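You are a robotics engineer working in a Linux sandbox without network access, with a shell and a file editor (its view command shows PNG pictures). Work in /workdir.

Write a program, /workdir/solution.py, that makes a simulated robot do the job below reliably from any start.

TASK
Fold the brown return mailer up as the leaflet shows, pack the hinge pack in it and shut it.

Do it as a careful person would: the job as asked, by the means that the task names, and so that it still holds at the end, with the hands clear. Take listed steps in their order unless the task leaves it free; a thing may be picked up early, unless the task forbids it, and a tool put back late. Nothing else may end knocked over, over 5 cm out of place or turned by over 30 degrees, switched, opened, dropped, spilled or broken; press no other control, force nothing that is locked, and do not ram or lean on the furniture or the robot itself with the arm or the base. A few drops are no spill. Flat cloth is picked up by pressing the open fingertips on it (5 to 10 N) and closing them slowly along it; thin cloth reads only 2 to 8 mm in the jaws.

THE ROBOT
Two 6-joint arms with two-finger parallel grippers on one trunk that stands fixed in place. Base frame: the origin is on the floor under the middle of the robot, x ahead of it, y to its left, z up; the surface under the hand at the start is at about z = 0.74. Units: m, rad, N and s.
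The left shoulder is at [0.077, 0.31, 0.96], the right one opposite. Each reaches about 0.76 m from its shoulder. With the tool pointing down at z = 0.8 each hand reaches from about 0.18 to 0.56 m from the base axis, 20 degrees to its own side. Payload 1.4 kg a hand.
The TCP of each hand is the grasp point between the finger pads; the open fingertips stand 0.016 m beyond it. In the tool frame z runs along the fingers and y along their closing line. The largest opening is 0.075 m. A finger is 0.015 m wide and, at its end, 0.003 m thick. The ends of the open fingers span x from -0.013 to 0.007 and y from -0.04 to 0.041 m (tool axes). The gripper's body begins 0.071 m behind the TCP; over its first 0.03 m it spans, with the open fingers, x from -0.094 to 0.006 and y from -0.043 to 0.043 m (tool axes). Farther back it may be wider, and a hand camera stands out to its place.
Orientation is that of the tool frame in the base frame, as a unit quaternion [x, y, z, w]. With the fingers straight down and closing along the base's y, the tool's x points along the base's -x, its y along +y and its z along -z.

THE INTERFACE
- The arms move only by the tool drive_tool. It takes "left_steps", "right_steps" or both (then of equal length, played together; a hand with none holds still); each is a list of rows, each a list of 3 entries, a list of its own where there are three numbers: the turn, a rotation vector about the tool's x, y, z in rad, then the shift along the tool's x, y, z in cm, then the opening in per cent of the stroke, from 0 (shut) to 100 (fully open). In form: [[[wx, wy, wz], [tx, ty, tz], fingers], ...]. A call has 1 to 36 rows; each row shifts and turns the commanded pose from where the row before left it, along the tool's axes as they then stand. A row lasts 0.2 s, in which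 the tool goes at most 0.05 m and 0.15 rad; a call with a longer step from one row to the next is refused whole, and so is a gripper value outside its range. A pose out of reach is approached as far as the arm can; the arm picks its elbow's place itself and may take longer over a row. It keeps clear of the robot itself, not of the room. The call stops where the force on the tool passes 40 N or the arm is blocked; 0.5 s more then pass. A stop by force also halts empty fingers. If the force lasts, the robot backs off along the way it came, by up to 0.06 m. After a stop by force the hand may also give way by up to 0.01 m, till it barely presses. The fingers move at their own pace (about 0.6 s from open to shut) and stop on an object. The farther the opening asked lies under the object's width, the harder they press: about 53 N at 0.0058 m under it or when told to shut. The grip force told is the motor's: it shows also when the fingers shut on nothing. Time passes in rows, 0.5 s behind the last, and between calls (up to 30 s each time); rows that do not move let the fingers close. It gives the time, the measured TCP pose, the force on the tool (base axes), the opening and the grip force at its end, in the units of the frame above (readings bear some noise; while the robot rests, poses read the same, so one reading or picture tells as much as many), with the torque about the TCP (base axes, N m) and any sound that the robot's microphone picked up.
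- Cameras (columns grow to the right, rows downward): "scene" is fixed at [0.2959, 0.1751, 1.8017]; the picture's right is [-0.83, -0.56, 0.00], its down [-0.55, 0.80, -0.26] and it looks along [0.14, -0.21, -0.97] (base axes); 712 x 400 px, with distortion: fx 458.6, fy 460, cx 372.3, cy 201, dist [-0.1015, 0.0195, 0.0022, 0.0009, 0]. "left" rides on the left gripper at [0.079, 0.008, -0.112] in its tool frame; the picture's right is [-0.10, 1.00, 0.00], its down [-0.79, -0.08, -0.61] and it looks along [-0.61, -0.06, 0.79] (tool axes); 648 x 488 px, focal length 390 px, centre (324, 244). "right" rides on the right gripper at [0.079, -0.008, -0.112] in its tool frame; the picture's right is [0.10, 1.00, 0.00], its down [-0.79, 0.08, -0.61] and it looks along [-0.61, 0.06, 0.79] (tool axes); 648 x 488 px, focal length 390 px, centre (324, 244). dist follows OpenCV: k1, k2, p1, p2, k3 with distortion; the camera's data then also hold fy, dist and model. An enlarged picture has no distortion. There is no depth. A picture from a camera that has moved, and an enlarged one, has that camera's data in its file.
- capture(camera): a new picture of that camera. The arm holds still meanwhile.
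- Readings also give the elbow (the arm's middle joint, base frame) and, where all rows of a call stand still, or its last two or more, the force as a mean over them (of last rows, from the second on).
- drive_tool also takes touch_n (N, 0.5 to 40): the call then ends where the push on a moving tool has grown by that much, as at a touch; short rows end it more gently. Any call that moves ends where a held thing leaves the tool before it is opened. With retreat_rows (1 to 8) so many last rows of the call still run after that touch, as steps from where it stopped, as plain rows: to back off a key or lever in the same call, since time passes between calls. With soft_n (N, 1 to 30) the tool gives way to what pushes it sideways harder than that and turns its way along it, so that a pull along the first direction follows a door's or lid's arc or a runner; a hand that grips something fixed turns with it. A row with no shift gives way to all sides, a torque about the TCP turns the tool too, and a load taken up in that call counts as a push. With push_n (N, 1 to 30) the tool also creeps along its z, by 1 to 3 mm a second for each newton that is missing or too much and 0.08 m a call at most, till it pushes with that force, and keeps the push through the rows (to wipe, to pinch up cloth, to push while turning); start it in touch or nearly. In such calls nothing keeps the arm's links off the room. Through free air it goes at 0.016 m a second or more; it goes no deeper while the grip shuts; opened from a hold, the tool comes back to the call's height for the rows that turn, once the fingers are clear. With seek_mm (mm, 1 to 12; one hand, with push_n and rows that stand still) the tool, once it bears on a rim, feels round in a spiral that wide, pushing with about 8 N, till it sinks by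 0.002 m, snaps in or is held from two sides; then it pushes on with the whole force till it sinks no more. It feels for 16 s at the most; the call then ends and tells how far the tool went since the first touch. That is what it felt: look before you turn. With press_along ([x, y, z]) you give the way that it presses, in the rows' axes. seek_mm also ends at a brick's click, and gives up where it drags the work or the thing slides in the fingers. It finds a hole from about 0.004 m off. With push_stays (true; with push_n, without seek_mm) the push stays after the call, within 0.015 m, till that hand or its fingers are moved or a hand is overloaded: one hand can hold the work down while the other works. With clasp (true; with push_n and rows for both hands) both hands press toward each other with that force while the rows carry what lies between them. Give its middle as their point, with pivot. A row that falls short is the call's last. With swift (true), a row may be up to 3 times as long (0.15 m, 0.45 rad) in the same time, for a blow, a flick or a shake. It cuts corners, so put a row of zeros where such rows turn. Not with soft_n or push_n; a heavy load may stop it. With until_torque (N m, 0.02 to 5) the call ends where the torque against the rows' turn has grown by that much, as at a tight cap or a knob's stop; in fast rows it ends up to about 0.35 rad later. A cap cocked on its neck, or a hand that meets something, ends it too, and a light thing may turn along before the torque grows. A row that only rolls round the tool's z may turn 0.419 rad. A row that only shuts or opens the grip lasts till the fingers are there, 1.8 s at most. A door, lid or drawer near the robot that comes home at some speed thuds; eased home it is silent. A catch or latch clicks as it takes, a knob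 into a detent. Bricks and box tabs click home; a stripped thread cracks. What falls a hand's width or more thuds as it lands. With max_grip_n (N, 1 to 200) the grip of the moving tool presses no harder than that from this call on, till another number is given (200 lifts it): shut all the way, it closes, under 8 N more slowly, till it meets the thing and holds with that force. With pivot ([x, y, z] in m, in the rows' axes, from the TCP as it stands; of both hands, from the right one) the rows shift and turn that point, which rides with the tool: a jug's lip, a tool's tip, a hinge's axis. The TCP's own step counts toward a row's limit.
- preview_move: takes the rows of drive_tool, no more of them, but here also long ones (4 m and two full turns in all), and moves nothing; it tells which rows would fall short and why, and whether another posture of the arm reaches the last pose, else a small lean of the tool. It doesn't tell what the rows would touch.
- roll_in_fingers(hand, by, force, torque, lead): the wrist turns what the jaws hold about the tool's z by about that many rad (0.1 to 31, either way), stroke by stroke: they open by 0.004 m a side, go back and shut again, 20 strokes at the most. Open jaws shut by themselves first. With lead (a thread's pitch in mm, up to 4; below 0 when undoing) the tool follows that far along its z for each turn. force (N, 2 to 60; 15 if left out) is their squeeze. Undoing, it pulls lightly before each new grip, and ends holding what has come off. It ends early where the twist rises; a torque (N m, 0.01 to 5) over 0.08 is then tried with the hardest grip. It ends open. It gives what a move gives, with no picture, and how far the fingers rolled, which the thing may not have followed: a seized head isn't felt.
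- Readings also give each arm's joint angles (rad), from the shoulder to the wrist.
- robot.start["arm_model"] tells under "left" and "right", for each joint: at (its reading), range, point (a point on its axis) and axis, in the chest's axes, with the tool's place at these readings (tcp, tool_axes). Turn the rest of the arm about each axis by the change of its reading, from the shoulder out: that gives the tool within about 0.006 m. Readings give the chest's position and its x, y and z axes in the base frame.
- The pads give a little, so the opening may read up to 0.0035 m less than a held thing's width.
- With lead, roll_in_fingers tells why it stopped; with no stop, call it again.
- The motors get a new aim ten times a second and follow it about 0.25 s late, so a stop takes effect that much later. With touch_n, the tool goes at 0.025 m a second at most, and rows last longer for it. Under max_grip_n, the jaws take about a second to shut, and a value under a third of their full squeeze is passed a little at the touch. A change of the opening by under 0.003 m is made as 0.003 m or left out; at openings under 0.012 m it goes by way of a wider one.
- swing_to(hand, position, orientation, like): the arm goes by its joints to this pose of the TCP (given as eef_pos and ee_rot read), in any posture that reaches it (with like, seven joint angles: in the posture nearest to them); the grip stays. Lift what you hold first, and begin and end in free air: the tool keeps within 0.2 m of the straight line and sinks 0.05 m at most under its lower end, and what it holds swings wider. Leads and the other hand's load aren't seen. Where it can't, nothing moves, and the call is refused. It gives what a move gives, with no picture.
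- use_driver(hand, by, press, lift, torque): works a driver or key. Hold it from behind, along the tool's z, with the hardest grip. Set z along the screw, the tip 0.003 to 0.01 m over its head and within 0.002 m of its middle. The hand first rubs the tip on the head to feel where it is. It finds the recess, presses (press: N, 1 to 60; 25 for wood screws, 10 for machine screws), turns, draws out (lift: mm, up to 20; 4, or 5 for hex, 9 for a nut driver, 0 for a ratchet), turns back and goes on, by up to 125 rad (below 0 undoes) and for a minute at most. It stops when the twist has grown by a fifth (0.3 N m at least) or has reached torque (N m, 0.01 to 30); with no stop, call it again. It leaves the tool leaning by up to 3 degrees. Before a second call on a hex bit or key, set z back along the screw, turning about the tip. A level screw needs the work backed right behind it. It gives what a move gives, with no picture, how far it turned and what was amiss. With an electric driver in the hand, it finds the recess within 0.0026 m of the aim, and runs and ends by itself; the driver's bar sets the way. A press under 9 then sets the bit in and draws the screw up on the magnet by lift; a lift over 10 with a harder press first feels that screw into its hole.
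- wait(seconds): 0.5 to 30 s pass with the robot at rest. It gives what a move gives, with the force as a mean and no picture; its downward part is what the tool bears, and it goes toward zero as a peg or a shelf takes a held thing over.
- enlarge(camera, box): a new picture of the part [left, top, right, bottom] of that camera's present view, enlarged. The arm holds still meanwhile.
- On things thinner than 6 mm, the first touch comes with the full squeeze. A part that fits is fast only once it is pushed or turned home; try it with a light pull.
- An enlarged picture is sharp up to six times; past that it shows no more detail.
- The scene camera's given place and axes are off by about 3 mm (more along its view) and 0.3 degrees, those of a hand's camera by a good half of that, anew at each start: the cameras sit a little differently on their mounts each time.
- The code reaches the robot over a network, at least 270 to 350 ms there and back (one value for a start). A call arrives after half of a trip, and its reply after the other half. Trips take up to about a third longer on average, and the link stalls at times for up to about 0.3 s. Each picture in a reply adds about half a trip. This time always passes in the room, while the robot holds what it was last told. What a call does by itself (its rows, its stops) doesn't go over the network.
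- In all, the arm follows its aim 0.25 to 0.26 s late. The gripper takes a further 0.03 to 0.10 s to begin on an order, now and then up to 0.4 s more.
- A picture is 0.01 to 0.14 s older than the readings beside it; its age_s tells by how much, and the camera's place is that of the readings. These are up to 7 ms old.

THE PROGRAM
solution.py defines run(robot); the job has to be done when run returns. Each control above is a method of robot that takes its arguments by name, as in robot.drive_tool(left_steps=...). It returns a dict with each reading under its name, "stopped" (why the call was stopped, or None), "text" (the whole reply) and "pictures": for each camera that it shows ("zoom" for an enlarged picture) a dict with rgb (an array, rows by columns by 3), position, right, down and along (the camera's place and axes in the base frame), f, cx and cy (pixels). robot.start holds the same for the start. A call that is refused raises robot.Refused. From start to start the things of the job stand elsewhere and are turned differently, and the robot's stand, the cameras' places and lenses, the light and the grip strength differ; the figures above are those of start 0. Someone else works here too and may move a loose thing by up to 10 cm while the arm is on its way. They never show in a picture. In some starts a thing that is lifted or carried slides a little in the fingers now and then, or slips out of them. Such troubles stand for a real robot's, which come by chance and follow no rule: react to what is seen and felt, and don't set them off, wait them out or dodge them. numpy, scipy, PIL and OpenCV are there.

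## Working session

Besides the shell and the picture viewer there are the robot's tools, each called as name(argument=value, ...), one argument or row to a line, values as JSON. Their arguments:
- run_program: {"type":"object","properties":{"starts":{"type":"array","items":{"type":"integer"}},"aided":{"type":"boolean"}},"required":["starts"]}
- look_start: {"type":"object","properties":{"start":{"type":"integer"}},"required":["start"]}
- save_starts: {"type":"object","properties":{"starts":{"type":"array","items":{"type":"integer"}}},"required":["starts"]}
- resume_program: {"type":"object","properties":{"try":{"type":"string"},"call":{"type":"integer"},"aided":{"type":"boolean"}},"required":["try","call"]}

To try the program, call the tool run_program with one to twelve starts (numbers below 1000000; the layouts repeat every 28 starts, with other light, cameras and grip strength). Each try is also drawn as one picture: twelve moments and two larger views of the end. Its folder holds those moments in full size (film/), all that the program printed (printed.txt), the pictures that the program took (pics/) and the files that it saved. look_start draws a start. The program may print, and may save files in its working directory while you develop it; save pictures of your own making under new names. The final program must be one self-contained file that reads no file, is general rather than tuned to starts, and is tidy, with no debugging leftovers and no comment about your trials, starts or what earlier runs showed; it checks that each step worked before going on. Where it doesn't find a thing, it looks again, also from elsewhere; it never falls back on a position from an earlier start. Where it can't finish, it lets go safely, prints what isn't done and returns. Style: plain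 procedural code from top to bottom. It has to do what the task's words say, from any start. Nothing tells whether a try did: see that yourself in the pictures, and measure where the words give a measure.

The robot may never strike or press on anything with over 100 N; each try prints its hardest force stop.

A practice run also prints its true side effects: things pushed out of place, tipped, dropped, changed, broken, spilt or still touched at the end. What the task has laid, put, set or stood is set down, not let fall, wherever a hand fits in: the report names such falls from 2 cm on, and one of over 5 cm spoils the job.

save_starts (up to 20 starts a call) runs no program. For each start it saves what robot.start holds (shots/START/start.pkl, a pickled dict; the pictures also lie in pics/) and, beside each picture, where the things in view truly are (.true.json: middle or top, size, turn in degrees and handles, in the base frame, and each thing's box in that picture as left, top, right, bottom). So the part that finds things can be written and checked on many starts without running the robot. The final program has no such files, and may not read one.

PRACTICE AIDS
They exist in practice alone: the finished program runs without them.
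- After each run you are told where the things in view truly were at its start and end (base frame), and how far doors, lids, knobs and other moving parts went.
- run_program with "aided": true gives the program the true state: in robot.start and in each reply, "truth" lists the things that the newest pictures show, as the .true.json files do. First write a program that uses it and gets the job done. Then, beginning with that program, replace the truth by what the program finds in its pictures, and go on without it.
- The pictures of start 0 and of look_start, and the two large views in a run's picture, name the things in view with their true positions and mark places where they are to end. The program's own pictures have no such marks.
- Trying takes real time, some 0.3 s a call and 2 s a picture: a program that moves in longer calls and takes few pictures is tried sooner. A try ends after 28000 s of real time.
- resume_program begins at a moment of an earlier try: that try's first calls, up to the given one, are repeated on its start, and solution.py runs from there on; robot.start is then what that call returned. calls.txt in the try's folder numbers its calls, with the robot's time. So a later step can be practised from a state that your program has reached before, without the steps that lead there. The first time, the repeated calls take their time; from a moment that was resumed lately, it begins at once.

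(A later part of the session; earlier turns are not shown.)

run_program(
  starts=[109,207,238,206],
  aided=true,
)

```text
start 109: the program ran to its end; ended at 627 s after 244 calls; force stops 0; side effects: none; picture: runs/092_start109/film.png
truly, at the start (base frame, m): brown return mailer middle [0.463, -0.245, 0.741], turned -78.0 degrees; hinge pack middle [0.691, 0.018, 0.753], turned -89.0 degrees; brown return mailer inside top [0.467, -0.244, 0.743], turned -78.0 degrees; brown return mailer front wall middle [0.384, -0.261, 0.741], turned to 0.0 degrees (shut 90.0, open 0.0); brown return mailer right front ear middle [0.409, -0.372, 0.741], turned to -0.0 degrees (shut 90.0, open 0.0); brown return mailer left front ear middle [0.362, -0.15, 0.741], turned to -0.0 degrees (shut 90.0, open 0.0); brown return mailer right outer wall middle [0.487, -0.362, 0.741], turned to -0.0 degrees (shut 90.0, open 0.0); brown return mailer left outer wall middle [0.439, -0.127, 0.741], turned to -0.0 degrees (shut 90.0, open 0.0); brown return mailer right wall top middle [0.494, -0.392, 0.741], turned to 0.0 degrees (shut 90.0, open 0.0); brown return mailer left wall top middle [0.432, -0.098, 0.741], turned to 0.0 degrees (shut 90.0, open 0.0); brown return mailer back wall middle [0.542, -0.228, 0.741], turned to -0.0 degrees (shut 90.0, open 0.0); brown return mailer right inner wall middle [0.499, -0.42, 0.741], turned to 0.0 degrees (shut 90.0, open 0.0); brown return mailer left inner wall middle [0.426, -0.069, 0.741], turned to 0.0 degrees (shut 90.0, open 0.0); brown return mailer right back ear middle [0.564, -0.34, 0.741], turned to 0.0 degrees (shut 90.0, open 0.0); brown return mailer left back ear middle [0.517, -0.118, 0.741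], turned to 0.0 degrees (shut 90.0, open 0.0); brown return mailer lid middle [0.619, -0.212, 0.741], turned to -0.0 degrees (shut 90.0, open 0.0)
truly, at the end (base frame, m): brown return mailer middle [0.38, -0.131, 0.742], turned 179.0 degrees; hinge pack middle [0.683, 0.112, 0.753], turned -88.0 degrees; brown return mailer inside top [0.379, -0.135, 0.743], turned 179.0 degrees; brown return mailer right front ear middle [0.268, -0.05, 0.749], turned to 0.0 degrees (shut 90.0, open 0.0); brown return mailer front wall middle [0.381, -0.052, 0.749], turned to 17.1 degrees (shut 90.0, open 0.0); brown return mailer right outer wall middle [0.26, -0.128, 0.741], turned to -0.4 degrees (shut 90.0, open 0.0); brown return mailer right wall top middle [0.23, -0.128, 0.741], turned to -0.1 degrees (shut 90.0, open 0.0); brown return mailer right inner wall middle [0.2, -0.127, 0.741], turned to 0.0 degrees (shut 90.0, open 0.0); brown return mailer left front ear middle [0.495, -0.056, 0.749], turned to 0.0 degrees (shut 90.0, open 0.0); brown return mailer right back ear middle [0.264, -0.208, 0.742], turned to 0.0 degrees (shut 90.0, open 0.0); brown return mailer back wall middle [0.378, -0.212, 0.742], turned to 0.2 degrees (shut 90.0, open 0.0); brown return mailer left outer wall middle [0.5, -0.134, 0.742], turned to -0.0 degrees (shut 90.0, open 0.0); brown return mailer left wall top middle [0.529, -0.135, 0.742], turned to -0.0 degrees (shut 90.0, open 0.0); brown return mailer left back ear middle [0.491, -0.213, 0.742], turned to 0.6 degrees (shut 90.0, open 0.0); brown return mailer left inner wall middle [0.559, -0.135, 0.742], turned to -0.0 degrees (shut 90.0, open 0.0); brown return mailer right lid wing middle [0.275, -0.289, 0.742], turned to 0.1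 degrees (shut 90.0, open 0.0)
truly, parts that move: brown return mailer front wall turns from 90 (shut) to 0 (open) degrees: 0 at the start, 0 to 38.8 on the way, 17.1 at the end; brown return mailer right front ear turns from 90 (shut) to 0 (open) degrees: -0 at the start, -0 to -0 on the way, 0 at the end; brown return mailer left front ear turns from 90 (shut) to 0 (open) degrees: -0 at the start, -0 to -0 on the way, 0 at the end; brown return mailer right outer wall turns from 90 (shut) to 0 (open) degrees: -0 at the start, -0.4 to -0 on the way, -0.4 at the end; brown return mailer left outer wall turns from 90 (shut) to 0 (open) degrees: -0 at the start, -0 to 0.7 on the way, -0 at the end; brown return mailer right wall top turns from 90 (shut) to 0 (open) degrees: 0 at the start, -0.1 to 0 on the way, -0.1 at the end; brown return mailer left wall top turns from 90 (shut) to 0 (open) degrees: 0 at the start, 0 to 0 on the way, -0 at the end; brown return mailer back wall turns from 90 (shut) to 0 (open) degrees: -0 at the start, -0 to 1.1 on the way, 0.2 at the end
TROUBLE 2 the left hand can't reach [ 0.3  -0.08  0.87]
TROUBLE 2 the card isn't in the jaws
TROUBLE 2 the card isn't in the jaws
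TROUBLE 2 the card isn't in the jaws

start 207: the program ran to its end; ended at 1373 s after 672 calls; force stops 0; side effects: none; picture: runs/092_start207/film.png
truly, at the start (base frame, m): brown return mailer middle [0.389, -0.239, 0.741], turned 33.0 degrees; hinge pack middle [0.556, -0.007, 0.753], turned -88.0 degrees; brown return mailer inside top [0.387, -0.236, 0.743], turned 33.0 degrees; brown return mailer left outer wall middle [0.289, -0.305, 0.741], turned to -0.0 degrees (shut 90.0, open 0.0); brown return mailer left front ear middle [0.338, -0.367, 0.741], turned to -0.0 degrees (shut 90.0, open 0.0); brown return mailer left wall top middle [0.264, -0.321, 0.741], turned to 0.0 degrees (shut 90.0, open 0.0); brown return mailer front wall middle [0.433, -0.306, 0.741], turned to 0.0 degrees (shut 90.0, open 0.0); brown return mailer left inner wall middle [0.239, -0.337, 0.741], turned to 0.0 degrees (shut 90.0, open 0.0); brown return mailer left back ear middle [0.251, -0.235, 0.741], turned to 0.0 degrees (shut 90.0, open 0.0); brown return mailer back wall middle [0.345, -0.171, 0.741], turned to -0.0 degrees (shut 90.0, open 0.0); brown return mailer left lid wing middle [0.217, -0.16, 0.741], turned to 0.0 degrees (shut 90.0, open 0.0); brown return mailer right front ear middle [0.528, -0.243, 0.741], turned to -0.0 degrees (shut 90.0, open 0.0); brown return mailer right outer wall middle [0.49, -0.173, 0.741], turned to -0.0 degrees (shut 90.0, open 0.0); brown return mailer lid middle [0.302, -0.105, 0.741], turned to -0.0 degrees (shut 90.0, open 0.0); brown return mailer right back ear middle [0.441, -0.111, 0.741], turned to 0.0 degrees (shut 90.0, open 0.0); brown return mailer right wall top middle [0.515, -0.157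, 0.741], turned to 0.0 degrees (shut 90.0, open 0.0)
truly, at the end (base frame, m): brown return mailer middle [0.415, 0.015, 0.741], turned -147.0 degrees; hinge pack middle [0.423, -0.011, 0.756], turned -147.0 degrees; brown return mailer inside top [0.417, 0.011, 0.743], turned -147.0 degrees; brown return mailer front wall middle [0.386, 0.061, 0.768], turned to 89.2 degrees (shut 90.0, open 0.0); brown return mailer tuck flap middle [0.387, 0.058, 0.767], turned to 88.3 degrees (shut 90.0, open 0.0); brown return mailer left wall top middle [0.491, 0.063, 0.795], turned to 80.6 degrees (shut 90.0, open 0.0); brown return mailer left inner wall middle [0.488, 0.061, 0.77], turned to 98.5 degrees (shut 90.0, open 0.0); brown return mailer left outer wall middle [0.494, 0.065, 0.768], turned to 89.5 degrees (shut 90.0, open 0.0); brown return mailer lid middle [0.415, 0.014, 0.792], turned to 91.2 degrees (shut 90.0, open 0.0)
truly, parts that move: brown return mailer left outer wall turns from 90 (shut) to 0 (open) degrees: -0 at the start, -0.1 to 90.7 on the way, 89.5 at the end; brown return mailer left front ear turns from 90 (shut) to 0 (open) degrees: -0 at the start, -0 to 163.1 on the way, 89.5 at the end; brown return mailer left wall top turns from 90 (shut) to 0 (open) degrees: 0 at the start, -0.1 to 93.7 on the way, 80.6 at the end; brown return mailer front wall turns from 90 (shut) to 0 (open) degrees: 0 at the start, 0 to 114.8 on the way, 89.2 at the end; brown return mailer left inner wall turns from 90 (shut) to 0 (open) degrees: 0 at the start, 0 to 112.1 on the way, 98.5 at the end; brown return mailer left back ear turns from 90 (shut) to 0 (open) degrees: 0 at the start, -20.7 to 147.7 on the way, 89.5 at the end; brown return mailer back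 wall turns from 90 (shut) to 0 (open) degrees: -0 at the start, -0.1 to 145.2 on the way, 91.3 at the end; brown return mailer left lid wing turns from 90 (shut) to 0 (open) degrees: 0 at the start, 0 to 142.7 on the way, 88.8 at the end
TROUBLE 1 the hinge pack isn't in the jaws
DONE

start 238: the program ran to its end; ended at 1266 s after 619 calls; force stops 0; side effects: none; picture: runs/092_start238/film.png
truly, at the start (base frame, m): brown return mailer middle [0.454, -0.196, 0.741], turned 112.0 degrees; hinge pack middle [0.576, 0.103, 0.753], turned -93.0 degrees; brown return mailer inside top [0.45, -0.198, 0.743], turned 112.0 degrees; brown return mailer lid middle [0.305, -0.255, 0.741], turned to -0.0 degrees (shut 90.0, open 0.0); brown return mailer back wall middle [0.379, -0.226, 0.741], turned to -0.0 degrees (shut 90.0, open 0.0); brown return mailer left lid wing middle [0.342, -0.35, 0.741], turned to 0.0 degrees (shut 90.0, open 0.0); brown return mailer tuck flap middle [0.236, -0.283, 0.741], turned to -0.0 degrees (shut 90.0, open 0.0); brown return mailer left back ear middle [0.422, -0.331, 0.741], turned to 0.0 degrees (shut 90.0, open 0.0); brown return mailer right lid wing middle [0.267, -0.162, 0.741], turned to 0.0 degrees (shut 90.0, open 0.0); brown return mailer right back ear middle [0.338, -0.12, 0.741], turned to 0.0 degrees (shut 90.0, open 0.0); brown return mailer left outer wall middle [0.498, -0.308, 0.741], turned to -0.0 degrees (shut 90.0, open 0.0); brown return mailer right outer wall middle [0.409, -0.085, 0.741], turned to -0.0 degrees (shut 90.0, open 0.0); brown return mailer left wall top middle [0.509, -0.336, 0.741], turned to 0.0 degrees (shut 90.0, open 0.0); brown return mailer right wall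 top middle [0.398, -0.057, 0.741], turned to 0.0 degrees (shut 90.0, open 0.0); brown return mailer front wall middle [0.528, -0.167, 0.741], turned to 0.0 degrees (shut 90.0, open 0.0); brown return mailer left inner wall middle [0.52, -0.363, 0.741], turned to 0.0 degrees (shut 90.0, open 0.0)
truly, at the end (base frame, m): brown return mailer middle [0.441, -0.005, 0.741], turned -148.0 degrees; hinge pack middle [0.45, -0.03, 0.756], turned -148.0 degrees; brown return mailer inside top [0.444, -0.008, 0.743], turned -148.0 degrees; brown return mailer front wall middle [0.413, 0.041, 0.768], turned to 89.0 degrees (shut 90.0, open 0.0); brown return mailer tuck flap middle [0.415, 0.039, 0.767], turned to 88.4 degrees (shut 90.0, open 0.0); brown return mailer left wall top middle [0.518, 0.042, 0.795], turned to 81.1 degrees (shut 90.0, open 0.0); seat cover middle [0.612, -0.769, 0.798], its own corners [[0.482, -0.886, 0.799], [0.73, -0.891, 0.799], [0.737, -0.659, 0.799], [0.489, -0.654, 0.799]], 100% lying open
truly, parts that move: brown return mailer lid turns from 90 (shut) to 0 (open) degrees: -0 at the start, -2 to 91.1 on the way, 91.1 at the end; brown return mailer back wall turns from 90 (shut) to 0 (open) degrees: -0 at the start, -0 to 148.5 on the way, 91.4 at the end; brown return mailer left lid wing turns from 90 (shut) to 0 (open) degrees: 0 at the start, 0 to 142.2 on the way, 88.8 at the end; brown return mailer tuck flap turns from 90 (shut) to 0 (open) degrees: -0 at the start, -3.4 to 116 on the way, 88.4 at the end; brown return mailer left back ear turns from 90 (shut) to 0 (open) degrees: 0 at the start, -29 to 146.1 on the way, 89.5 at the end; brown return mailer right lid wing turns from 90 (shut) to 0 (open) degrees: 0 at the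 start, -0.5 to 141 on the way, 88.8 at the end; brown return mailer right back ear turns from 90 (shut) to 0 (open) degrees: 0 at the start, -29 to 158 on the way, 89.5 at the end; brown return mailer left outer wall turns from 90 (shut) to 0 (open) degrees: -0 at the start, -0.1 to 90.5 on the way, 89.5 at the end
DONE

start 206: the program ran to its end; ended at 729 s after 305 calls; force stops 8, the hardest at 45 N; side effects: none; picture: runs/092_start206/film.png
truly, at the start (base frame, m): brown return mailer middle [0.37, -0.097, 0.741], turned -123.0 degrees; hinge pack middle [0.52, 0.118, 0.753], turned -89.0 degrees; brown return mailer inside top [0.374, -0.099, 0.743], turned -123.0 degrees; brown return mailer right outer wall middle [0.306, -0.198, 0.741], turned to -0.0 degrees (shut 90.0, open 0.0); brown return mailer right back ear middle [0.376, -0.235, 0.741], turned to 0.0 degrees (shut 90.0, open 0.0); brown return mailer right wall top middle [0.289, -0.223, 0.741], turned to 0.0 degrees (shut 90.0, open 0.0); brown return mailer right inner wall middle [0.274, -0.248, 0.741], turned to 0.0 degrees (shut 90.0, open 0.0); brown return mailer right front ear middle [0.242, -0.15, 0.741], turned to -0.0 degrees (shut 90.0, open 0.0); brown return mailer back wall middle [0.438, -0.141, 0.741], turned to -0.0 degrees (shut 90.0, open 0.0); brown return mailer right lid wing middle [0.451, -0.269, 0.741], turned to 0.0 degrees (shut 90.0, open 0.0); brown return mailer front wall middle [0.303, -0.054, 0.741], turned to 0.0 degrees (shut 90.0, open 0.0); brown return mailer lid middle [0.505, -0.183, 0.741], turned to -0.0 degrees (shut 90.0, open 0.0); brown return mailer left back ear middle [0.498, -0.044, 0.741], turned to 0.0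 degrees (shut 90.0, open 0.0); brown return mailer tuck flap middle [0.568, -0.224, 0.741], turned to -0.0 degrees (shut 90.0, open 0.0); brown return mailer left outer wall middle [0.435, 0.004, 0.741], turned to -0.0 degrees (shut 90.0, open 0.0); brown return mailer left lid wing middle [0.56, -0.099, 0.741], turned to 0.0 degrees (shut 90.0, open 0.0)
truly, at the end (base frame, m): brown return mailer middle [0.455, -0.049, 0.741], turned -110.0 degrees; hinge pack middle [0.577, 0.22, 0.753], turned -30.0 degrees; brown return mailer inside top [0.459, -0.05, 0.743], turned -110.0 degrees; brown return mailer left inner wall middle [0.517, 0.119, 0.742], turned to 0.0 degrees (shut 90.0, open 0.0); brown return mailer left wall top middle [0.507, 0.091, 0.742], turned to -0.0 degrees (shut 90.0, open 0.0); brown return mailer left front ear middle [0.431, 0.081, 0.763], turned to 1.4 degrees (shut 90.0, open 0.0); brown return mailer right inner wall middle [0.393, -0.217, 0.743], turned to 0.6 degrees (shut 90.0, open 0.0); brown return mailer left outer wall middle [0.497, 0.063, 0.742], turned to 0.0 degrees (shut 90.0, open 0.0); island right top drawer middle [0.601, 0.564, 0.65], slid to 0.0 (shut 0.0, open 0.351); brown return mailer right wall top middle [0.403, -0.19, 0.742], turned to 1.0 degrees (shut 90.0, open 0.0); brown return mailer left back ear middle [0.555, 0.035, 0.765], turned to -9.3 degrees (shut 90.0, open 0.0); brown return mailer right lid wing middle [0.498, -0.173, 0.844], turned to 1.2 degrees (shut 90.0, open 0.0); brown return mailer left lid wing middle [0.568, 0.017, 0.844], turned to 1.0 degrees (shut 90.0, open 0.0); brown return mailer right front ear middle [0.352, -0.132, 0.762], turned to 0.2 degrees (shut 90.0, open 0.0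); brown return mailer right outer wall middle [0.413, -0.162, 0.742], turned to 0.3 degrees (shut 90.0, open 0.0); brown return mailer right back ear middle [0.476, -0.178, 0.765], turned to -9.3 degrees (shut 90.0, open 0.0)
truly, parts that move: brown return mailer right outer wall turns from 90 (shut) to 0 (open) degrees: -0 at the start, -0 to 2.5 on the way, 0.3 at the end; brown return mailer right back ear turns from 90 (shut) to 0 (open) degrees: 0 at the start, -22.7 to 1.4 on the way, -9.3 at the end; brown return mailer right wall top turns from 90 (shut) to 0 (open) degrees: 0 at the start, 0 to 1.4 on the way, 1 at the end; brown return mailer right inner wall turns from 90 (shut) to 0 (open) degrees: 0 at the start, 0 to 0.7 on the way, 0.6 at the end; brown return mailer right front ear turns from 90 (shut) to 0 (open) degrees: -0 at the start, -0 to 0.2 on the way, 0.2 at the end; brown return mailer back wall turns from 90 (shut) to 0 (open) degrees: -0 at the start, -0 to 145.9 on the way, 74 at the end; brown return mailer right lid wing turns from 90 (shut) to 0 (open) degrees: 0 at the start, 0 to 1.4 on the way, 1.2 at the end; brown return mailer front wall turns from 90 (shut) to 0 (open) degrees: 0 at the start, 0 to 113.6 on the way, 53.1 at the end
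TROUBLE 2 a move was cut short
TROUBLE 2 a move was cut short
TROUBLE 2 a move was cut short
TROUBLE 3 a move was cut short
TROUBLE 3 a move was cut short
TROUBLE 3 a move was cut short
TROUBLE 3 a move was cut short
```

```bash
cd /workdir; w/T "092*" 200; cat w/S; w/S 092_start109 1 2 | cut -c1-220 | head -70
```

```text
# 092_start109 0@0 1@49 2@165 
T: the left hand can't reach [ 0.3  -0.08  0.87] @ raise_walls crease_back raised goal
T: the card isn't in the jaws @ raise_walls catch_front check_card
T: the card isn't in the jaws @ raise_walls catch_front check_card
T: the card isn't in the jaws @ raise_walls catch_front check_card
# 092_start206 0@0 1@40 2@125 3@261 
[83] slide_blank<make_ready r(81 227 3) f(-38 9 -10) c0 g0  |384 -156 742 y-176 t0 !! row 4 (right hand): the force on the tool changed by as much as was asked
[128] raise_edge<catch_front l(-154 -602 98) f(152 365 -155) c1 g45 r(-47 -89 24) f(16 10 -3) c0 g70  |384 -156 742 y-176 t0 !!  row 20 (left hand): the force on the tool passed its limit at 40 N
T: a was cut short @ raise_walls catch_front raise_edge
[139] raise_edge<catch_front l(-177 -528 100) f(166 296 -138) c2 g45 r(-48 -86 22) f(14 7 -2) c2 g69  |384 -156 742 y-176 t0 !!  row 23 (left hand): the force on the tool passed its limit at 40 N
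T: a was cut short @ raise_walls catch_front raise_edge
[150] raise_edge<catch_front l(-163 -580 98) f(159 342 -151) c1 g45 r(-42 -87 20) f(-23 -13 1) c1 g69  |384 -156 742 y-176 t0 !!  row 21 (left hand): the force on the tool passed its limit at 40 N
T: a was cut short @ raise_walls catch_front raise_edge
[269] park<let_go l(-419 101 98) f(-391 299 117) c1 g24 |441 -57 741 y-104 t0 !!  row 21 (left hand): the force on the tool passed its limit at 45 N
T: a was cut short @ close_end bring_to let_go park
[282] park<let_go l(-404 81 76) f(-407 318 108) c8 g26 |457 -46 741 y-112 t0 !!  row 20 (left hand): the force on the tool passed its limit at 41 N
# 092_start207 0@0 1@39 2@166 3@264 4@361 5@452 6@511 7@551 8@589 9@615 
T: the hinge pack isn't in the jaws @ make_ready set_pack_aside take_pack check_pack
[78] slide_blank<make_ready r(18 -131 2) f(19 -11 -3) c3 g0  |425 -200 742 y47 t0 !! row 3 (right hand): the force on the tool changed by as much as was asked
[439] trace<roll_side l(-98 -9 14) f(2 2 -12) c1 g8 r(78 -6 16) f(0 1 -4) c1 g24 F=89 |408 4 742 y-89 t0 !! stopped in row 1 (right hand): the held thing left the tool
[502] lay_pack<stow_pack l(4 5 18) f(-0 -1 -3) c1 g55 B=89 F=90 |405 3 742 y-89 t1 !! the left forearm leant on something, up to 5 N
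== DONE
# 092_start238 0@0 1@41 2@118 3@236 4@330 5@420 6@458 7@497 8@537 9@560 
== DONE
#!/bin/bash
# S run from to [extra sed] : terse log lines between two call numbers
awk -v a=$2 -v b=$3 '/^\[/{n=substr($1,2)+0} n>=a&&n<=b' /workdir/runs/$1/log.txt | grep -vE ' (enlarge|capture) ' | sed -E "s/ (L|R)(BE|FE|IW|OW|WT)=(7[7-9]|8[0-9]|9[0-9]|10[01])//g; s/ (B|F)=(8[89]|9[01])//g; s/<[a-z_]+ / /; s/ 741 y/ y/; s/ t0//; s/; the commanded.*//; s/ \(the readings.*//; $4" | cut -c1-200
[1] park  |463 -245 y-78 P691,18,753,y-89,t0
```

```bash
cd /workdir; cat w/src/d_push.py; sed -n 1,135p w/src/e_fold.py
```

```text
# ---------------------------------------------------------------- sliding the flat blank into place

CENTROID, GYRATION = 0.0535j, 0.15
OUTLINE = np.array([complex(side * x, y) / 1000 for side in (1, -1) for x, y in (
    (30, -107), (91, -107), (140, -88), (205, -49), (205, 0), (205, 49), (140, 88), (127, 153), (127, 191), (78, 245), (40, 261))])
FIRST_STAND = placed(MAILER, 0.385, -0.165, 180)


def all_strokes():
    """Pushes on the blank's rim, in its frame: how it turns and shifts during each, and the fingertip's track."""
    rim = [(35 - 107j, 1j), (70 - 107j, 1j), (105 - 104j, -0.08 + 1j), (140.5 - 78j, -1), (184 - 50j, 1j), (207 - 30j, -1),
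           (207, -1), (207 + 30j, -1), (184 + 50j, -1j), (140.5 + 78j, -1), (115 + 133j, -0.8 + 0.6j), (127 + 172j, -1),
           (108 + 197j, -0.32 - 0.95j), (78 + 232j, -1), (40 + 260.6j, -1j), (8 + 260.6j, -1j)]
    rim = np.r_[rim, -np.conj(rim)]
    strokes = []
    for (place, inward), slant, length in product(rim, (-0.3, 0, 0.3), np.geomspace(0.008, 0.18, 12)):
        place, push = place / 1000, inward * np.exp(1j * slant)
        spin = (np.conj(place - CENTROID) * push).imag / GYRATION ** 2 + 1e-6
        turns = np.exp(1j * spin * np.linspace(0, length / abs(push + 1j * spin * (place - CENTROID)), 5))
        shifts = (CENTROID + 1j * push / spin) * (1 - turns)
        strokes.append((turns, shifts, np.r_[place - 0.02 * inward, shifts + turns * place]))
    return [np.array(column) for column in zip(*strokes)]


TURNS, SHIFTS, TRACKS = all_strokes()


def way_left(origin, facing):
    """How far the blank lies from where the folding begins."""
    wanted = planar(FIRST_STAND.axes[:, 0])
    off = origin + facing * CENTROID - planar(FIRST_STAND.origin) - wanted * CENTROID
    return np.sqrt(off.real ** 2 + (0.4 * off.imag) ** 2 + (0.16 * np.angle(facing / wanted)) ** 2)


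def outcomes(bot, origin, facing):
    """Where each stroke takes the blank, and the way left after it; endless for the strokes that aren't safe."""
    tracks, origins, facings = origin + facing * TRACKS, origin + facing * SHIFTS, facing * TURNS
    reach = np.min([np.abs(tracks - planar(shoulder)).max(1) for shoulder in SHOULDER.values()], 0)
    middles = inland(bot, origins + facings * CENTROID)
    safe = ((reach < 0.6) & (tracks.real.min(1) > 0.235) & (inland(bot, tracks).min(1) > 0.02) & (middles.min(1) > min(0.075, middles[0, 0] - 0.001))
            & (room_at(bot, tracks).min(1) > 0.08) & (off_pack(bot.pack, tracks).min(1) > 0.06))
    outlines = origins[safe, :, None] + facings[safe, :, None] * OUTLINE
    clear = np.minimum(room_at(bot, outlines), off_pack(bot.pack, outlines)).min(2)
    safe[safe] = clear.min(1) > np.minimum(0.025, clear[:, 0] - 0.002)
    return origins[:, -1], facings[:, -1], np.where(safe, way_left(origins[:, -1], facings[:, -1]), np.inf)


def best_stroke(bot, origin, facing):
    """The track of the stroke that does best together with the next one."""
    origins, facings, left = outcomes(bot, origin, facing)
    order = np.argsort(left)[:np.isfinite(left).sum()]
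    if not len(order):
        raise Trouble("the blank can't be pushed from anywhere")
    after = lambda i: min(left[i], outcomes(bot, origins[i], facings[i])[2].min() + 0.003) + 0.25 * left[i]
    return origin + facing * TRACKS[min(np.r_[order[:25], order[25::12]], key=after)]


def stroke_axes(hand, track):
    """Tool axes with which the fingertip slides along a track without digging in, and how far below the table to aim."""
    way, outward = unit(spatial(track[-1], 0) - spatial(track[1], 0)), azimuth(spatial(track[3], 0) - SHOULDER[hand])
    choices = []
    for lean, fin in product((0, 10, 20, 30), range(-90, 91, 30)):
        R = finned(leaning(-lean * heading(outward)), heading(outward + fin))
        ends = [spatial(place, 0.04) for place in (track[0], track[-1])]
        rises = [(J / STIFFNESS @ J.T)[2] * 1000 for P in ends for J in [jacobian(hand, inverse(hand, P - R @ TIP, R)[0])[:3]]]
        give = min(rise[2] - 1.1 * rise @ way for rise in rises)
        cramped = sum(max(0, 0.15 - margin(hand, P, R)) for P in ends)
        choices.append((min(give, 1.5) - 20 * cramped - 0.015 * lean - 0.001 * abs(fin), R, np.clip(0.003 * give, 0.004, 0.008)))
    return max(choices, key=lambda choice: choice[0])[1:]


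def slide_blank(bot):
    """Pushes the blank to its place stroke by stroke; after strokes that did little, the next goes deeper and farther."""
    before, more = None, 0
    for near in np.linspace(0.012, 0.02, 20):
        box = look(bot)
        origin, facing = planar(box.origin), planar(box.axes[:, 0])
        if way_left(origin, facing) < near:
            return
        before, more = box, min(more + 0.003, 0.006) if before and apart(box, before) < 0.003 else 0
        track = best_stroke(bot, origin, facing)
        way = unit(track[-1] - track[-2])
        track[-1] += 1.5 * more * way
        hand = min(SIDE, key=lambda hand: np.abs(track - planar(SHOULDER[hand])).max())
        R, depth = stroke_axes(hand, track)
        depth += more
        at = lambda place, height: goal(bot, hand, spatial(place, height), R, 0)
        move(bot, hand, swung(bot, hand, at(track[0], 0.06)) + [at(track[0], 0.012)])
        with suppress(Trouble):
            move(bot, hand, [at(track[0], height) for height in (0.005, 0, -depth / 2)])
            move(bot, hand, [at(place, -depth) for place in (*track, track[-1])], step=0.015)
            beyond = 0
            for _ in range(2):
                short = ((track[-1] - planar(where(bot, hand)[0])) / way).real
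                if short > 0.007:
                    beyond = min(beyond + short - 0.004, 0.03)
                    move(bot, hand, [at(track[-1] + beyond * way, -depth)] * 2, step=0.008, touch_n=12)
        move(bot, hand, [slack(bot, hand, height * UP) for height in (0.012, 0.06)], step=0.015)
        park(bot, hand)
        bot.box = discover(bot, spot_blank, "blank")
    raise Trouble("the blank doesn't come to its place")


# ---------------------------------------------------------------- the hinge pack

SIDE_STAND = placed(MAILER, 0.413, 0, -90)


def pack_grip(pack, fin, lean, tilt=0.0):
    """Fingertips' place and tool axes across the pack's width; the hand leans along the pack and tilts about its length."""
    along = pack.axes[:, 0] * fin
    return pack.origin + 0.011 * UP, turn(along, tilt) @ finned(leaning(-lean * along), along)


def ease_of_grip(bot, hand, P, R, card=np.zeros((0, 3)), opening=0.07):
    """How well the hand comes down to a pose, clear of some card and of the raised bench beyond the table's left rim."""
    front, _, left = bot.rim
    balls = np.r_[[(0, y, z, 0.004) for y in (-opening / 2, opening / 2) for z in (0.016, -0.02)], HAND[3:]]
    parts = np.concatenate([P + (balls[:, :3] - TIP - vec(0, 0, back)) @ R.T for back in (0, 0.035, 0.07)])
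    off_bench = np.max([left - parts[:, 1], front + 0.22 - parts[:, 0], parts[:, 2] - TABLE - 0.085], 0)
    clear = (np.minimum(off_bench, cdist(parts, card).min(1, initial=1) - 0.005) - np.tile(balls[:, 3], 3)).min()
    return min(margin(hand, P, R) - 0.02, margin(hand, P + 0.07 * UP, R) - 0.02, 8 * clear, 0.18)


def best_transfer(bot, pack, target):
    """The best way to take the pack and lay it on a target, as its merit, the hand and both poses; None if there is none."""
    card, choices = raised_card(bot.box), []
    for hand, fin, lean in product(SIDE, (1, -1), (0, -15, 15, 30)):
        taking, tilt = max(((ease_of_grip(bot, hand, *pack_grip(pack, fin, lean, tilt), card), tilt) for tilt in (0, -6, 6, -12, 12)),
                           key=lambda choice: min(choice[0], 0) * 10 + choice[0] - 0.005 * abs(choice[1]))
        take = pack_grip(pack, fin, lean, tilt)
        for put in (pack_grip(target, fin, lean), pack_grip(target, -fin, lean)) if taking > 0 else ():
            least = min(taking, ease_of_grip(bot, hand, *put))
            if least > 0:
                choices.append((least - 0.005 * abs(tilt) - 0.001 * abs(lean) + 0.02 * take[1][:, 1] @ put[1][:, 1], hand, take, put))
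    return max(choices, key=lambda choice: choice[0], default=None)


def bed(box):
    """Where the pack is to lie in the box."""
    return placed(PACK, *spot(box, 0, -3)[:2], yaw_of(box))


def find_pack(bot):
    pack = discover(bot, spot_pack, "hinge pack")
    bot.pack = fit(bot, [scene_view(bot, pack.origin, 0.12)], pack, LYING, reach=0.012).thing
    return bot.pack


def take_pack(bot, target):
    """Lifts the pack; gives the hand, and the pose in which it lays the pack on the target."""
    for _ in range(4):
        transfer = best_transfer(bot, bot.pack, target)
        if transfer is None:
            raise Trouble("the hinge pack lies out of reach")
        _, hand, (P, R), put = transfer
        move(bot, hand, swung(bot, hand, goal(bot, hand, P - 0.07 * R[:, 2], R, 0.07)))
        found = fit(bot, [hand_view(bot, hand)], bot.pack, LYING, reach=0.015)
        if found.share < 0.5:
            park(bot, hand)
            find_pack(bot)
            continue
        shift, bot.pack = apart(found.thing, bot.pack), found.thing
        if shift < 0.004:
            come_to(bot, hand, P - 0.025 * R[:, 2], R, 0.07, np.zeros(3))
            move(bot, hand, [shifted(bot, hand, 0.025 * R[:, 2])] + [shifted(bot, hand, 0.025 * R[:, 2], 0)] * 6, step=0.012, max_grip_n=25)
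            move(bot, hand, [goal(bot, hand, P - 0.03 * R[:, 2] + 0.01 * UP, R)], step=0.02)
            check_pack(bot, hand)
            return hand, *put
    raise Trouble("the hinge pack isn't where it was seen")


def check_pack(bot, hand):
    if not 0.045 < gap(bot, hand) < 0.058:
        raise Trouble("the hinge pack isn't in the jaws")


def lay_pack(bot, hand, P, R, height):
    """From that height over P, sets the pack down and lets go."""
    settle(bot, hand, P + height * UP, R)
    check_pack(bot, hand)
    trace(bot, {hand: [(P + lower * UP, R, None) for lower in np.arange(0.018, height, 0.018)[::-1]]})
    move(bot, hand, [shifted(bot, hand, -0.02 * UP)] * 2, step=0.012)
    move(bot, hand, [shifted(bot, hand, opening=0.06)] * 3 + [shifted(bot, hand, 0.075 * UP)], step=0.02, max_grip_n=200)


def ease(bot, place):
    """How well the pack could be put in the box from a place; negative where it couldn't."""
    transfer = best_transfer(bot, place, bed(SIDE_STAND))
    return transfer[0] + 0.2 if transfer else -min(np.linalg.norm(place.origin - shoulder) for shoulder in SHOULDER.values())


def free_places(bot, places):
    """Those places for the pack that keep off the table's rim, the mailer and all else."""
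    outline = np.concatenate([planar(np.array(between([*points, points[0]], 3))) for points in corners(bot.box).values()])
    return [place for place in places for ends in [planar(corners(place)["pack"])]
            if inland(bot, ends).min() > 0.015 and room_at(bot, ends).min() > 0.04 and off_pack(place, outline).min() > 0.02]


def pressing_poses(bot, card):
    """Hands, places and axes with which shut fingers can press on the pack's top, those at its middle first."""
    poses = []
    for (x, y), lean, aside, hand, fin in product([(0, 0), *product((-30, 30), (-9, 9))], (15, 30, 40, 48, 55, 62),
                                                  (0, 20, -20, 40, -40, 60, -60), SIDE, (90, -90)):
        P = spot(bot.pack, x, y, PACK.thickness * 1000)
        way = azimuth(P - SHOULDER[hand]) + aside
        R = finned(leaning(-lean * heading(way)), heading(way + fin))
        if ease_of_grip(bot, hand, P, R, card, 0) > 0.02:
            poses.append((hand, P, R))
    return poses


def draw_pack(bot, worth):
    """Draws the pack to a place of more worth, with the fingers pressed on its top; False if there is none."""
    pack, card = bot.pack, raised_card(bot.box)
    places = free_places(bot, [placed(PACK, *(pack.origin + length * heading(way))[:2], yaw_of(pack))
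                               for way, length in product(range(0, 360, 20), (0.04, 0.07, 0.1))])
    present = worth(pack)
    gains = sorted(((worth(place) - present - 0.2 * apart(place, pack), place.origin - pack.origin) for place in places), key=lambda gain: -gain[0])
    for (gain, shift), (hand, P, R) in product(gains, pressing_poses(bot, card)):
        if gain > 0 and ease_of_grip(bot, hand, P + shift, R, card, 0) > 0.02:
            come_to(bot, hand, P + 0.015 * UP, R, 0, 0.05 * UP)
            with suppress(Trouble):
                move(bot, hand, [goal(bot, hand, P, R, force=-5 * UP)] * 3
                     + [goal(bot, hand, P + part * shift, R, force=3 * unit(shift) - 5 * UP) for part in (0, 1, 1)], step=0.012)
            withdraw(bot, hand, 0.06 * UP)
            park(bot, hand)
            return True
    return False


def off_sweep(pack):
    """How far the pack lies outside what the blank and the hands sweep."""
    return min(off_pack(pack, planar(SIDE_STAND.origin)) - 0.228, pack.origin[0] - 0.5, pack.origin[1] - 0.08)


def set_pack_aside(bot):
    """Carries or draws the pack out of the way, as far as there is room."""
    ring = [placed(PACK, *(SIDE_STAND.origin + radius * heading(angle))[:2], yaw)
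            for angle, radius, yaw in product(range(20, 71, 5), (0.27, 0.285, 0.3), range(-90, 90, 30))]
    for _ in range(5):
        pack = find_pack(bot)
        if off_sweep(pack) > 0:
            return
        transfers = [(transfer[0] + ease(bot, place) + min(0.1, room_at(bot, planar(place.origin)[None])[0]), place)
                     for place in free_places(bot, ring) if off_sweep(place) > 0.01
                     for transfer in [best_transfer(bot, pack, place)] if transfer]
        if transfers:
            hand, P, R = take_pack(bot, max(transfers, key=lambda transfer: transfer[0])[1])
            move(bot, hand, swung(bot, hand, goal(bot, hand, P + 0.035 * UP, R)), step=0.025)
            lay_pack(bot, hand, P, R, 0.035)
            park(bot, hand)
        elif not draw_pack(bot, lambda place: 5 * min(off_sweep(place), 0.012) - abs(place.origin[0] - 0.6)):
            return
    find_pack(bot)


# ---------------------------------------------------------------- holding and moving the box

def outward(box, hand):
    """The way from the box's middle to its end that faces this hand."""
    return -SIDE[hand] * box.axes[:, 0]


def crease_moment(length, angle, rest=0.0):
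    """What a crease of some length resists with while it is being bent to an angle."""
    return CREASE * length * np.radians(max(0, angle - max(rest, 0.55 * (angle - 8))))


def check_card(bot, hand):
    if not 0.0012 < gap(bot, hand) < 0.008:
        raise Trouble("the card isn't in the jaws")


def pinch(bot, hand, P, R, opening, *detour):
    come_to(bot, hand, P, R, opening, *detour)
    move(bot, hand, [shifted(bot, hand, opening=0)] * 3, max_grip_n=200)
    check_card(bot, hand)


def let_go(bot, hand, away=None):
    move(bot, hand, [slack(bot, hand), slack(bot, hand, opening=gap(bot, hand) + 0.025), slack(bot, hand), slack(bot, hand)], max_grip_n=200)
    withdraw(bot, hand, away)
    park(bot, hand)


def partway(box, stand, part):
    origin = box.origin + part * (stand.origin - box.origin)
    return SimpleNamespace(shape=box.shape, origin=origin, angles=box.angles,
                           axes=turn(UP, part * wrapped(yaw_of(stand) - yaw_of(box))) @ box.axes)


def carry(bot, hand, stand, lift=0.008):
    """Draws the held box over the table to another stand."""
    (p, R), box = bot.aim[hand], bot.box
    stages = [(partway(box, stand, part), lift) for part in np.linspace(0, 1, 6)] + [(stand, 0)]
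    move(bot, hand, [(stage.origin + Q @ (p - box.origin) + height * UP, Q @ R, None)
                     for stage, height in stages for Q in [stage.axes @ box.axes.T]], step=0.025, swing=0.1)
    bot.box = partway(box, stand, 1)
    check_card(bot, hand)


def front_grip(box, hand, angle):
    """Fingertips' place and tool axes that pinch the front wall from above, when it stands at an angle."""
    out, Q = outward(box, hand), turn(-box.axes[:, 0], angle - 90)
    return spot(box, 0, -54, 1.4) + 0.052 * out + 0.0226 * Q @ UP, Q @ finned(leaning(32 * out), -out)


def take_front(bot, box, hand):
    P, R = front_grip(box, hand, box.angles["front"])
    pinch(bot, hand, P, R, 0.034, 0.05 * UP - 0.05 * R[:, 2], -0.05 * R[:, 2])


def bring_to(bot, stand, *loose):
    """Sees that the box is at a stand, and takes it there by its front wall if it isn't."""
    for _ in range(5):
        box = look(bot, *loose)
        if np.linalg.norm(box.origin - stand.origin) < 0.014 and abs(wrapped(yaw_of(box) - yaw_of(stand))) < 5:
            return box
        room = lambda hand, part: min(margin(hand, *front_grip(partway(box, stand, t), hand, box.angles["front"])) for t in np.linspace(0, part, 4))
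        choices = [(part, room(hand, part), hand) for hand in SIDE for part in (1, 0.75, 0.5, 0.25) if room(hand, part) > 0.02]
        if not choices:
            break
        part, _, hand = max(choices)
        take_front(bot, box, hand)
        carry(bot, hand, partway(box, stand, part), 0.004)
        let_go(bot, hand)
    raise Trouble("the box doesn't come to its place")


# ---------------------------------------------------------------- the front and the back wall

BACK_STAND = placed(MAILER, 0.39, -0.01, 165)
HANDOVER_STAND = placed(MAILER, 0.41, 0, -115)
CATCH_X = 72
FIRST_SET = 22


def low_grip(box, base, wall, depth=30):
    """Fingertips' place and tool axes that hold the front wall at an angle, with the base raised about the back crease."""
    ex, ey, _ = box.axes.T
    out = lambda angle: -ey * cos(angle) + UP * sin(angle)
    return spot(box, CATCH_X, 54, 1.4) + 0.108 * out(base) + (53 - depth) / 1000 * out(base + wall), finned(-out(base + wall), -ex)


def scoop(bot, box, y, z, dip=28):
    """The aim that brings the open left hand's lower fingertip to a place before the front wall."""
    R = low_grip(box, 0, dip)[1]
    return goal(bot, "left", spot(box, CATCH_X, y, z), R, 0.045, point=fingertip(R, -UP, 0.045))


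def slip_under(bot, box, dip=28):
    move(bot, "left", [scoop(bot, box, -125, 6, dip)], step=0.01)
    R = where(bot, "left")[1]
    height = (where(bot, "left", fingertip(R, -UP, 0.045))[0][2] - TABLE) * 1000
    move(bot, "left", [scoop(bot, box, -93, 11.5 - height, dip)], step=0.01)


def beneath(bot, box, angle, depth, opening, load=0.0, dip=28):
    """The aim that lays the left hand's lower fingertip against the front wall's underside."""
    P, R = low_grip(box, 0, angle, depth)[0], low_grip(box, 0, max(dip, angle - 5))[1]
    normal = box.axes[:, 1] * sin(angle) + UP * cos(angle)
    return goal(bot, "left", P - normal * CARD / 2, R, opening, normal * load, point=fingertip(R, -UP, opening))


def raise_edge(bot, box):
    """The right hand stands on the base and rolls the front wall's edge off the table; the left slips under it and bends it up."""
    ex, ey, _ = box.axes.T
    span, push, upright = 0.069, -22 * UP, finned(-UP, -ex)
    rolled = lambda degrees: turn(-ex, degrees) @ upright
    inner, outer = lambda opening: fingertip(upright, ey, opening), lambda opening: fingertip(upright, -ey, opening)
    over = lambda y, z: goal(bot, "right", spot(box, -45, y, z), rolled(-11), span, point=outer(span))

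    drive(bot, {"right": swung(bot, "right", over(-120, 50)) + [over(-120, 12)],
                "left": swung(bot, "left", scoop(bot, box, -165, 70)) + [scoop(bot, box, -150, 14)]}, max_grip_n=200)
    move(bot, "right", [over(-120, -4)] * 2, step=0.006)
    move(bot, "right", [over(-91, (where(bot, "right", outer(span))[0][2] - TABLE) * 1000 - 3)] * 2, step=0.006)
    edge, level = where(bot, "right", outer(span))[0], -2
    for _ in range(3):
        R = rolled(level)
        move(bot, "right", [goal(bot, "right", edge + R @ (TIP - outer(span)), R, span, push)] * 3, step=0.008, swing=0.06)
        asked, level = level, np.degrees(np.arcsin(-np.sign(upright[:, 1] @ ey) * where(bot, "right")[1][2, 1]))
        if abs(asked - level) < 1.5:
            break
    R, bearing = rolled(level), inner(span * 0.4)
    stand = where(bot, "right", inner(span))[0] + R @ (bearing - inner(span))
    move(bot, "right", [goal(bot, "right", stand, R, 0.04, push, point=bearing)] * 7, max_grip_n=14)
    bite = gap(bot, "right")
    stand = where(bot, "right", inner(bite))[0]
    box.origin = box.origin + ey * ((where(bot, "right", outer(bite))[0] - spot(box, 0, -107)) @ ey)
```

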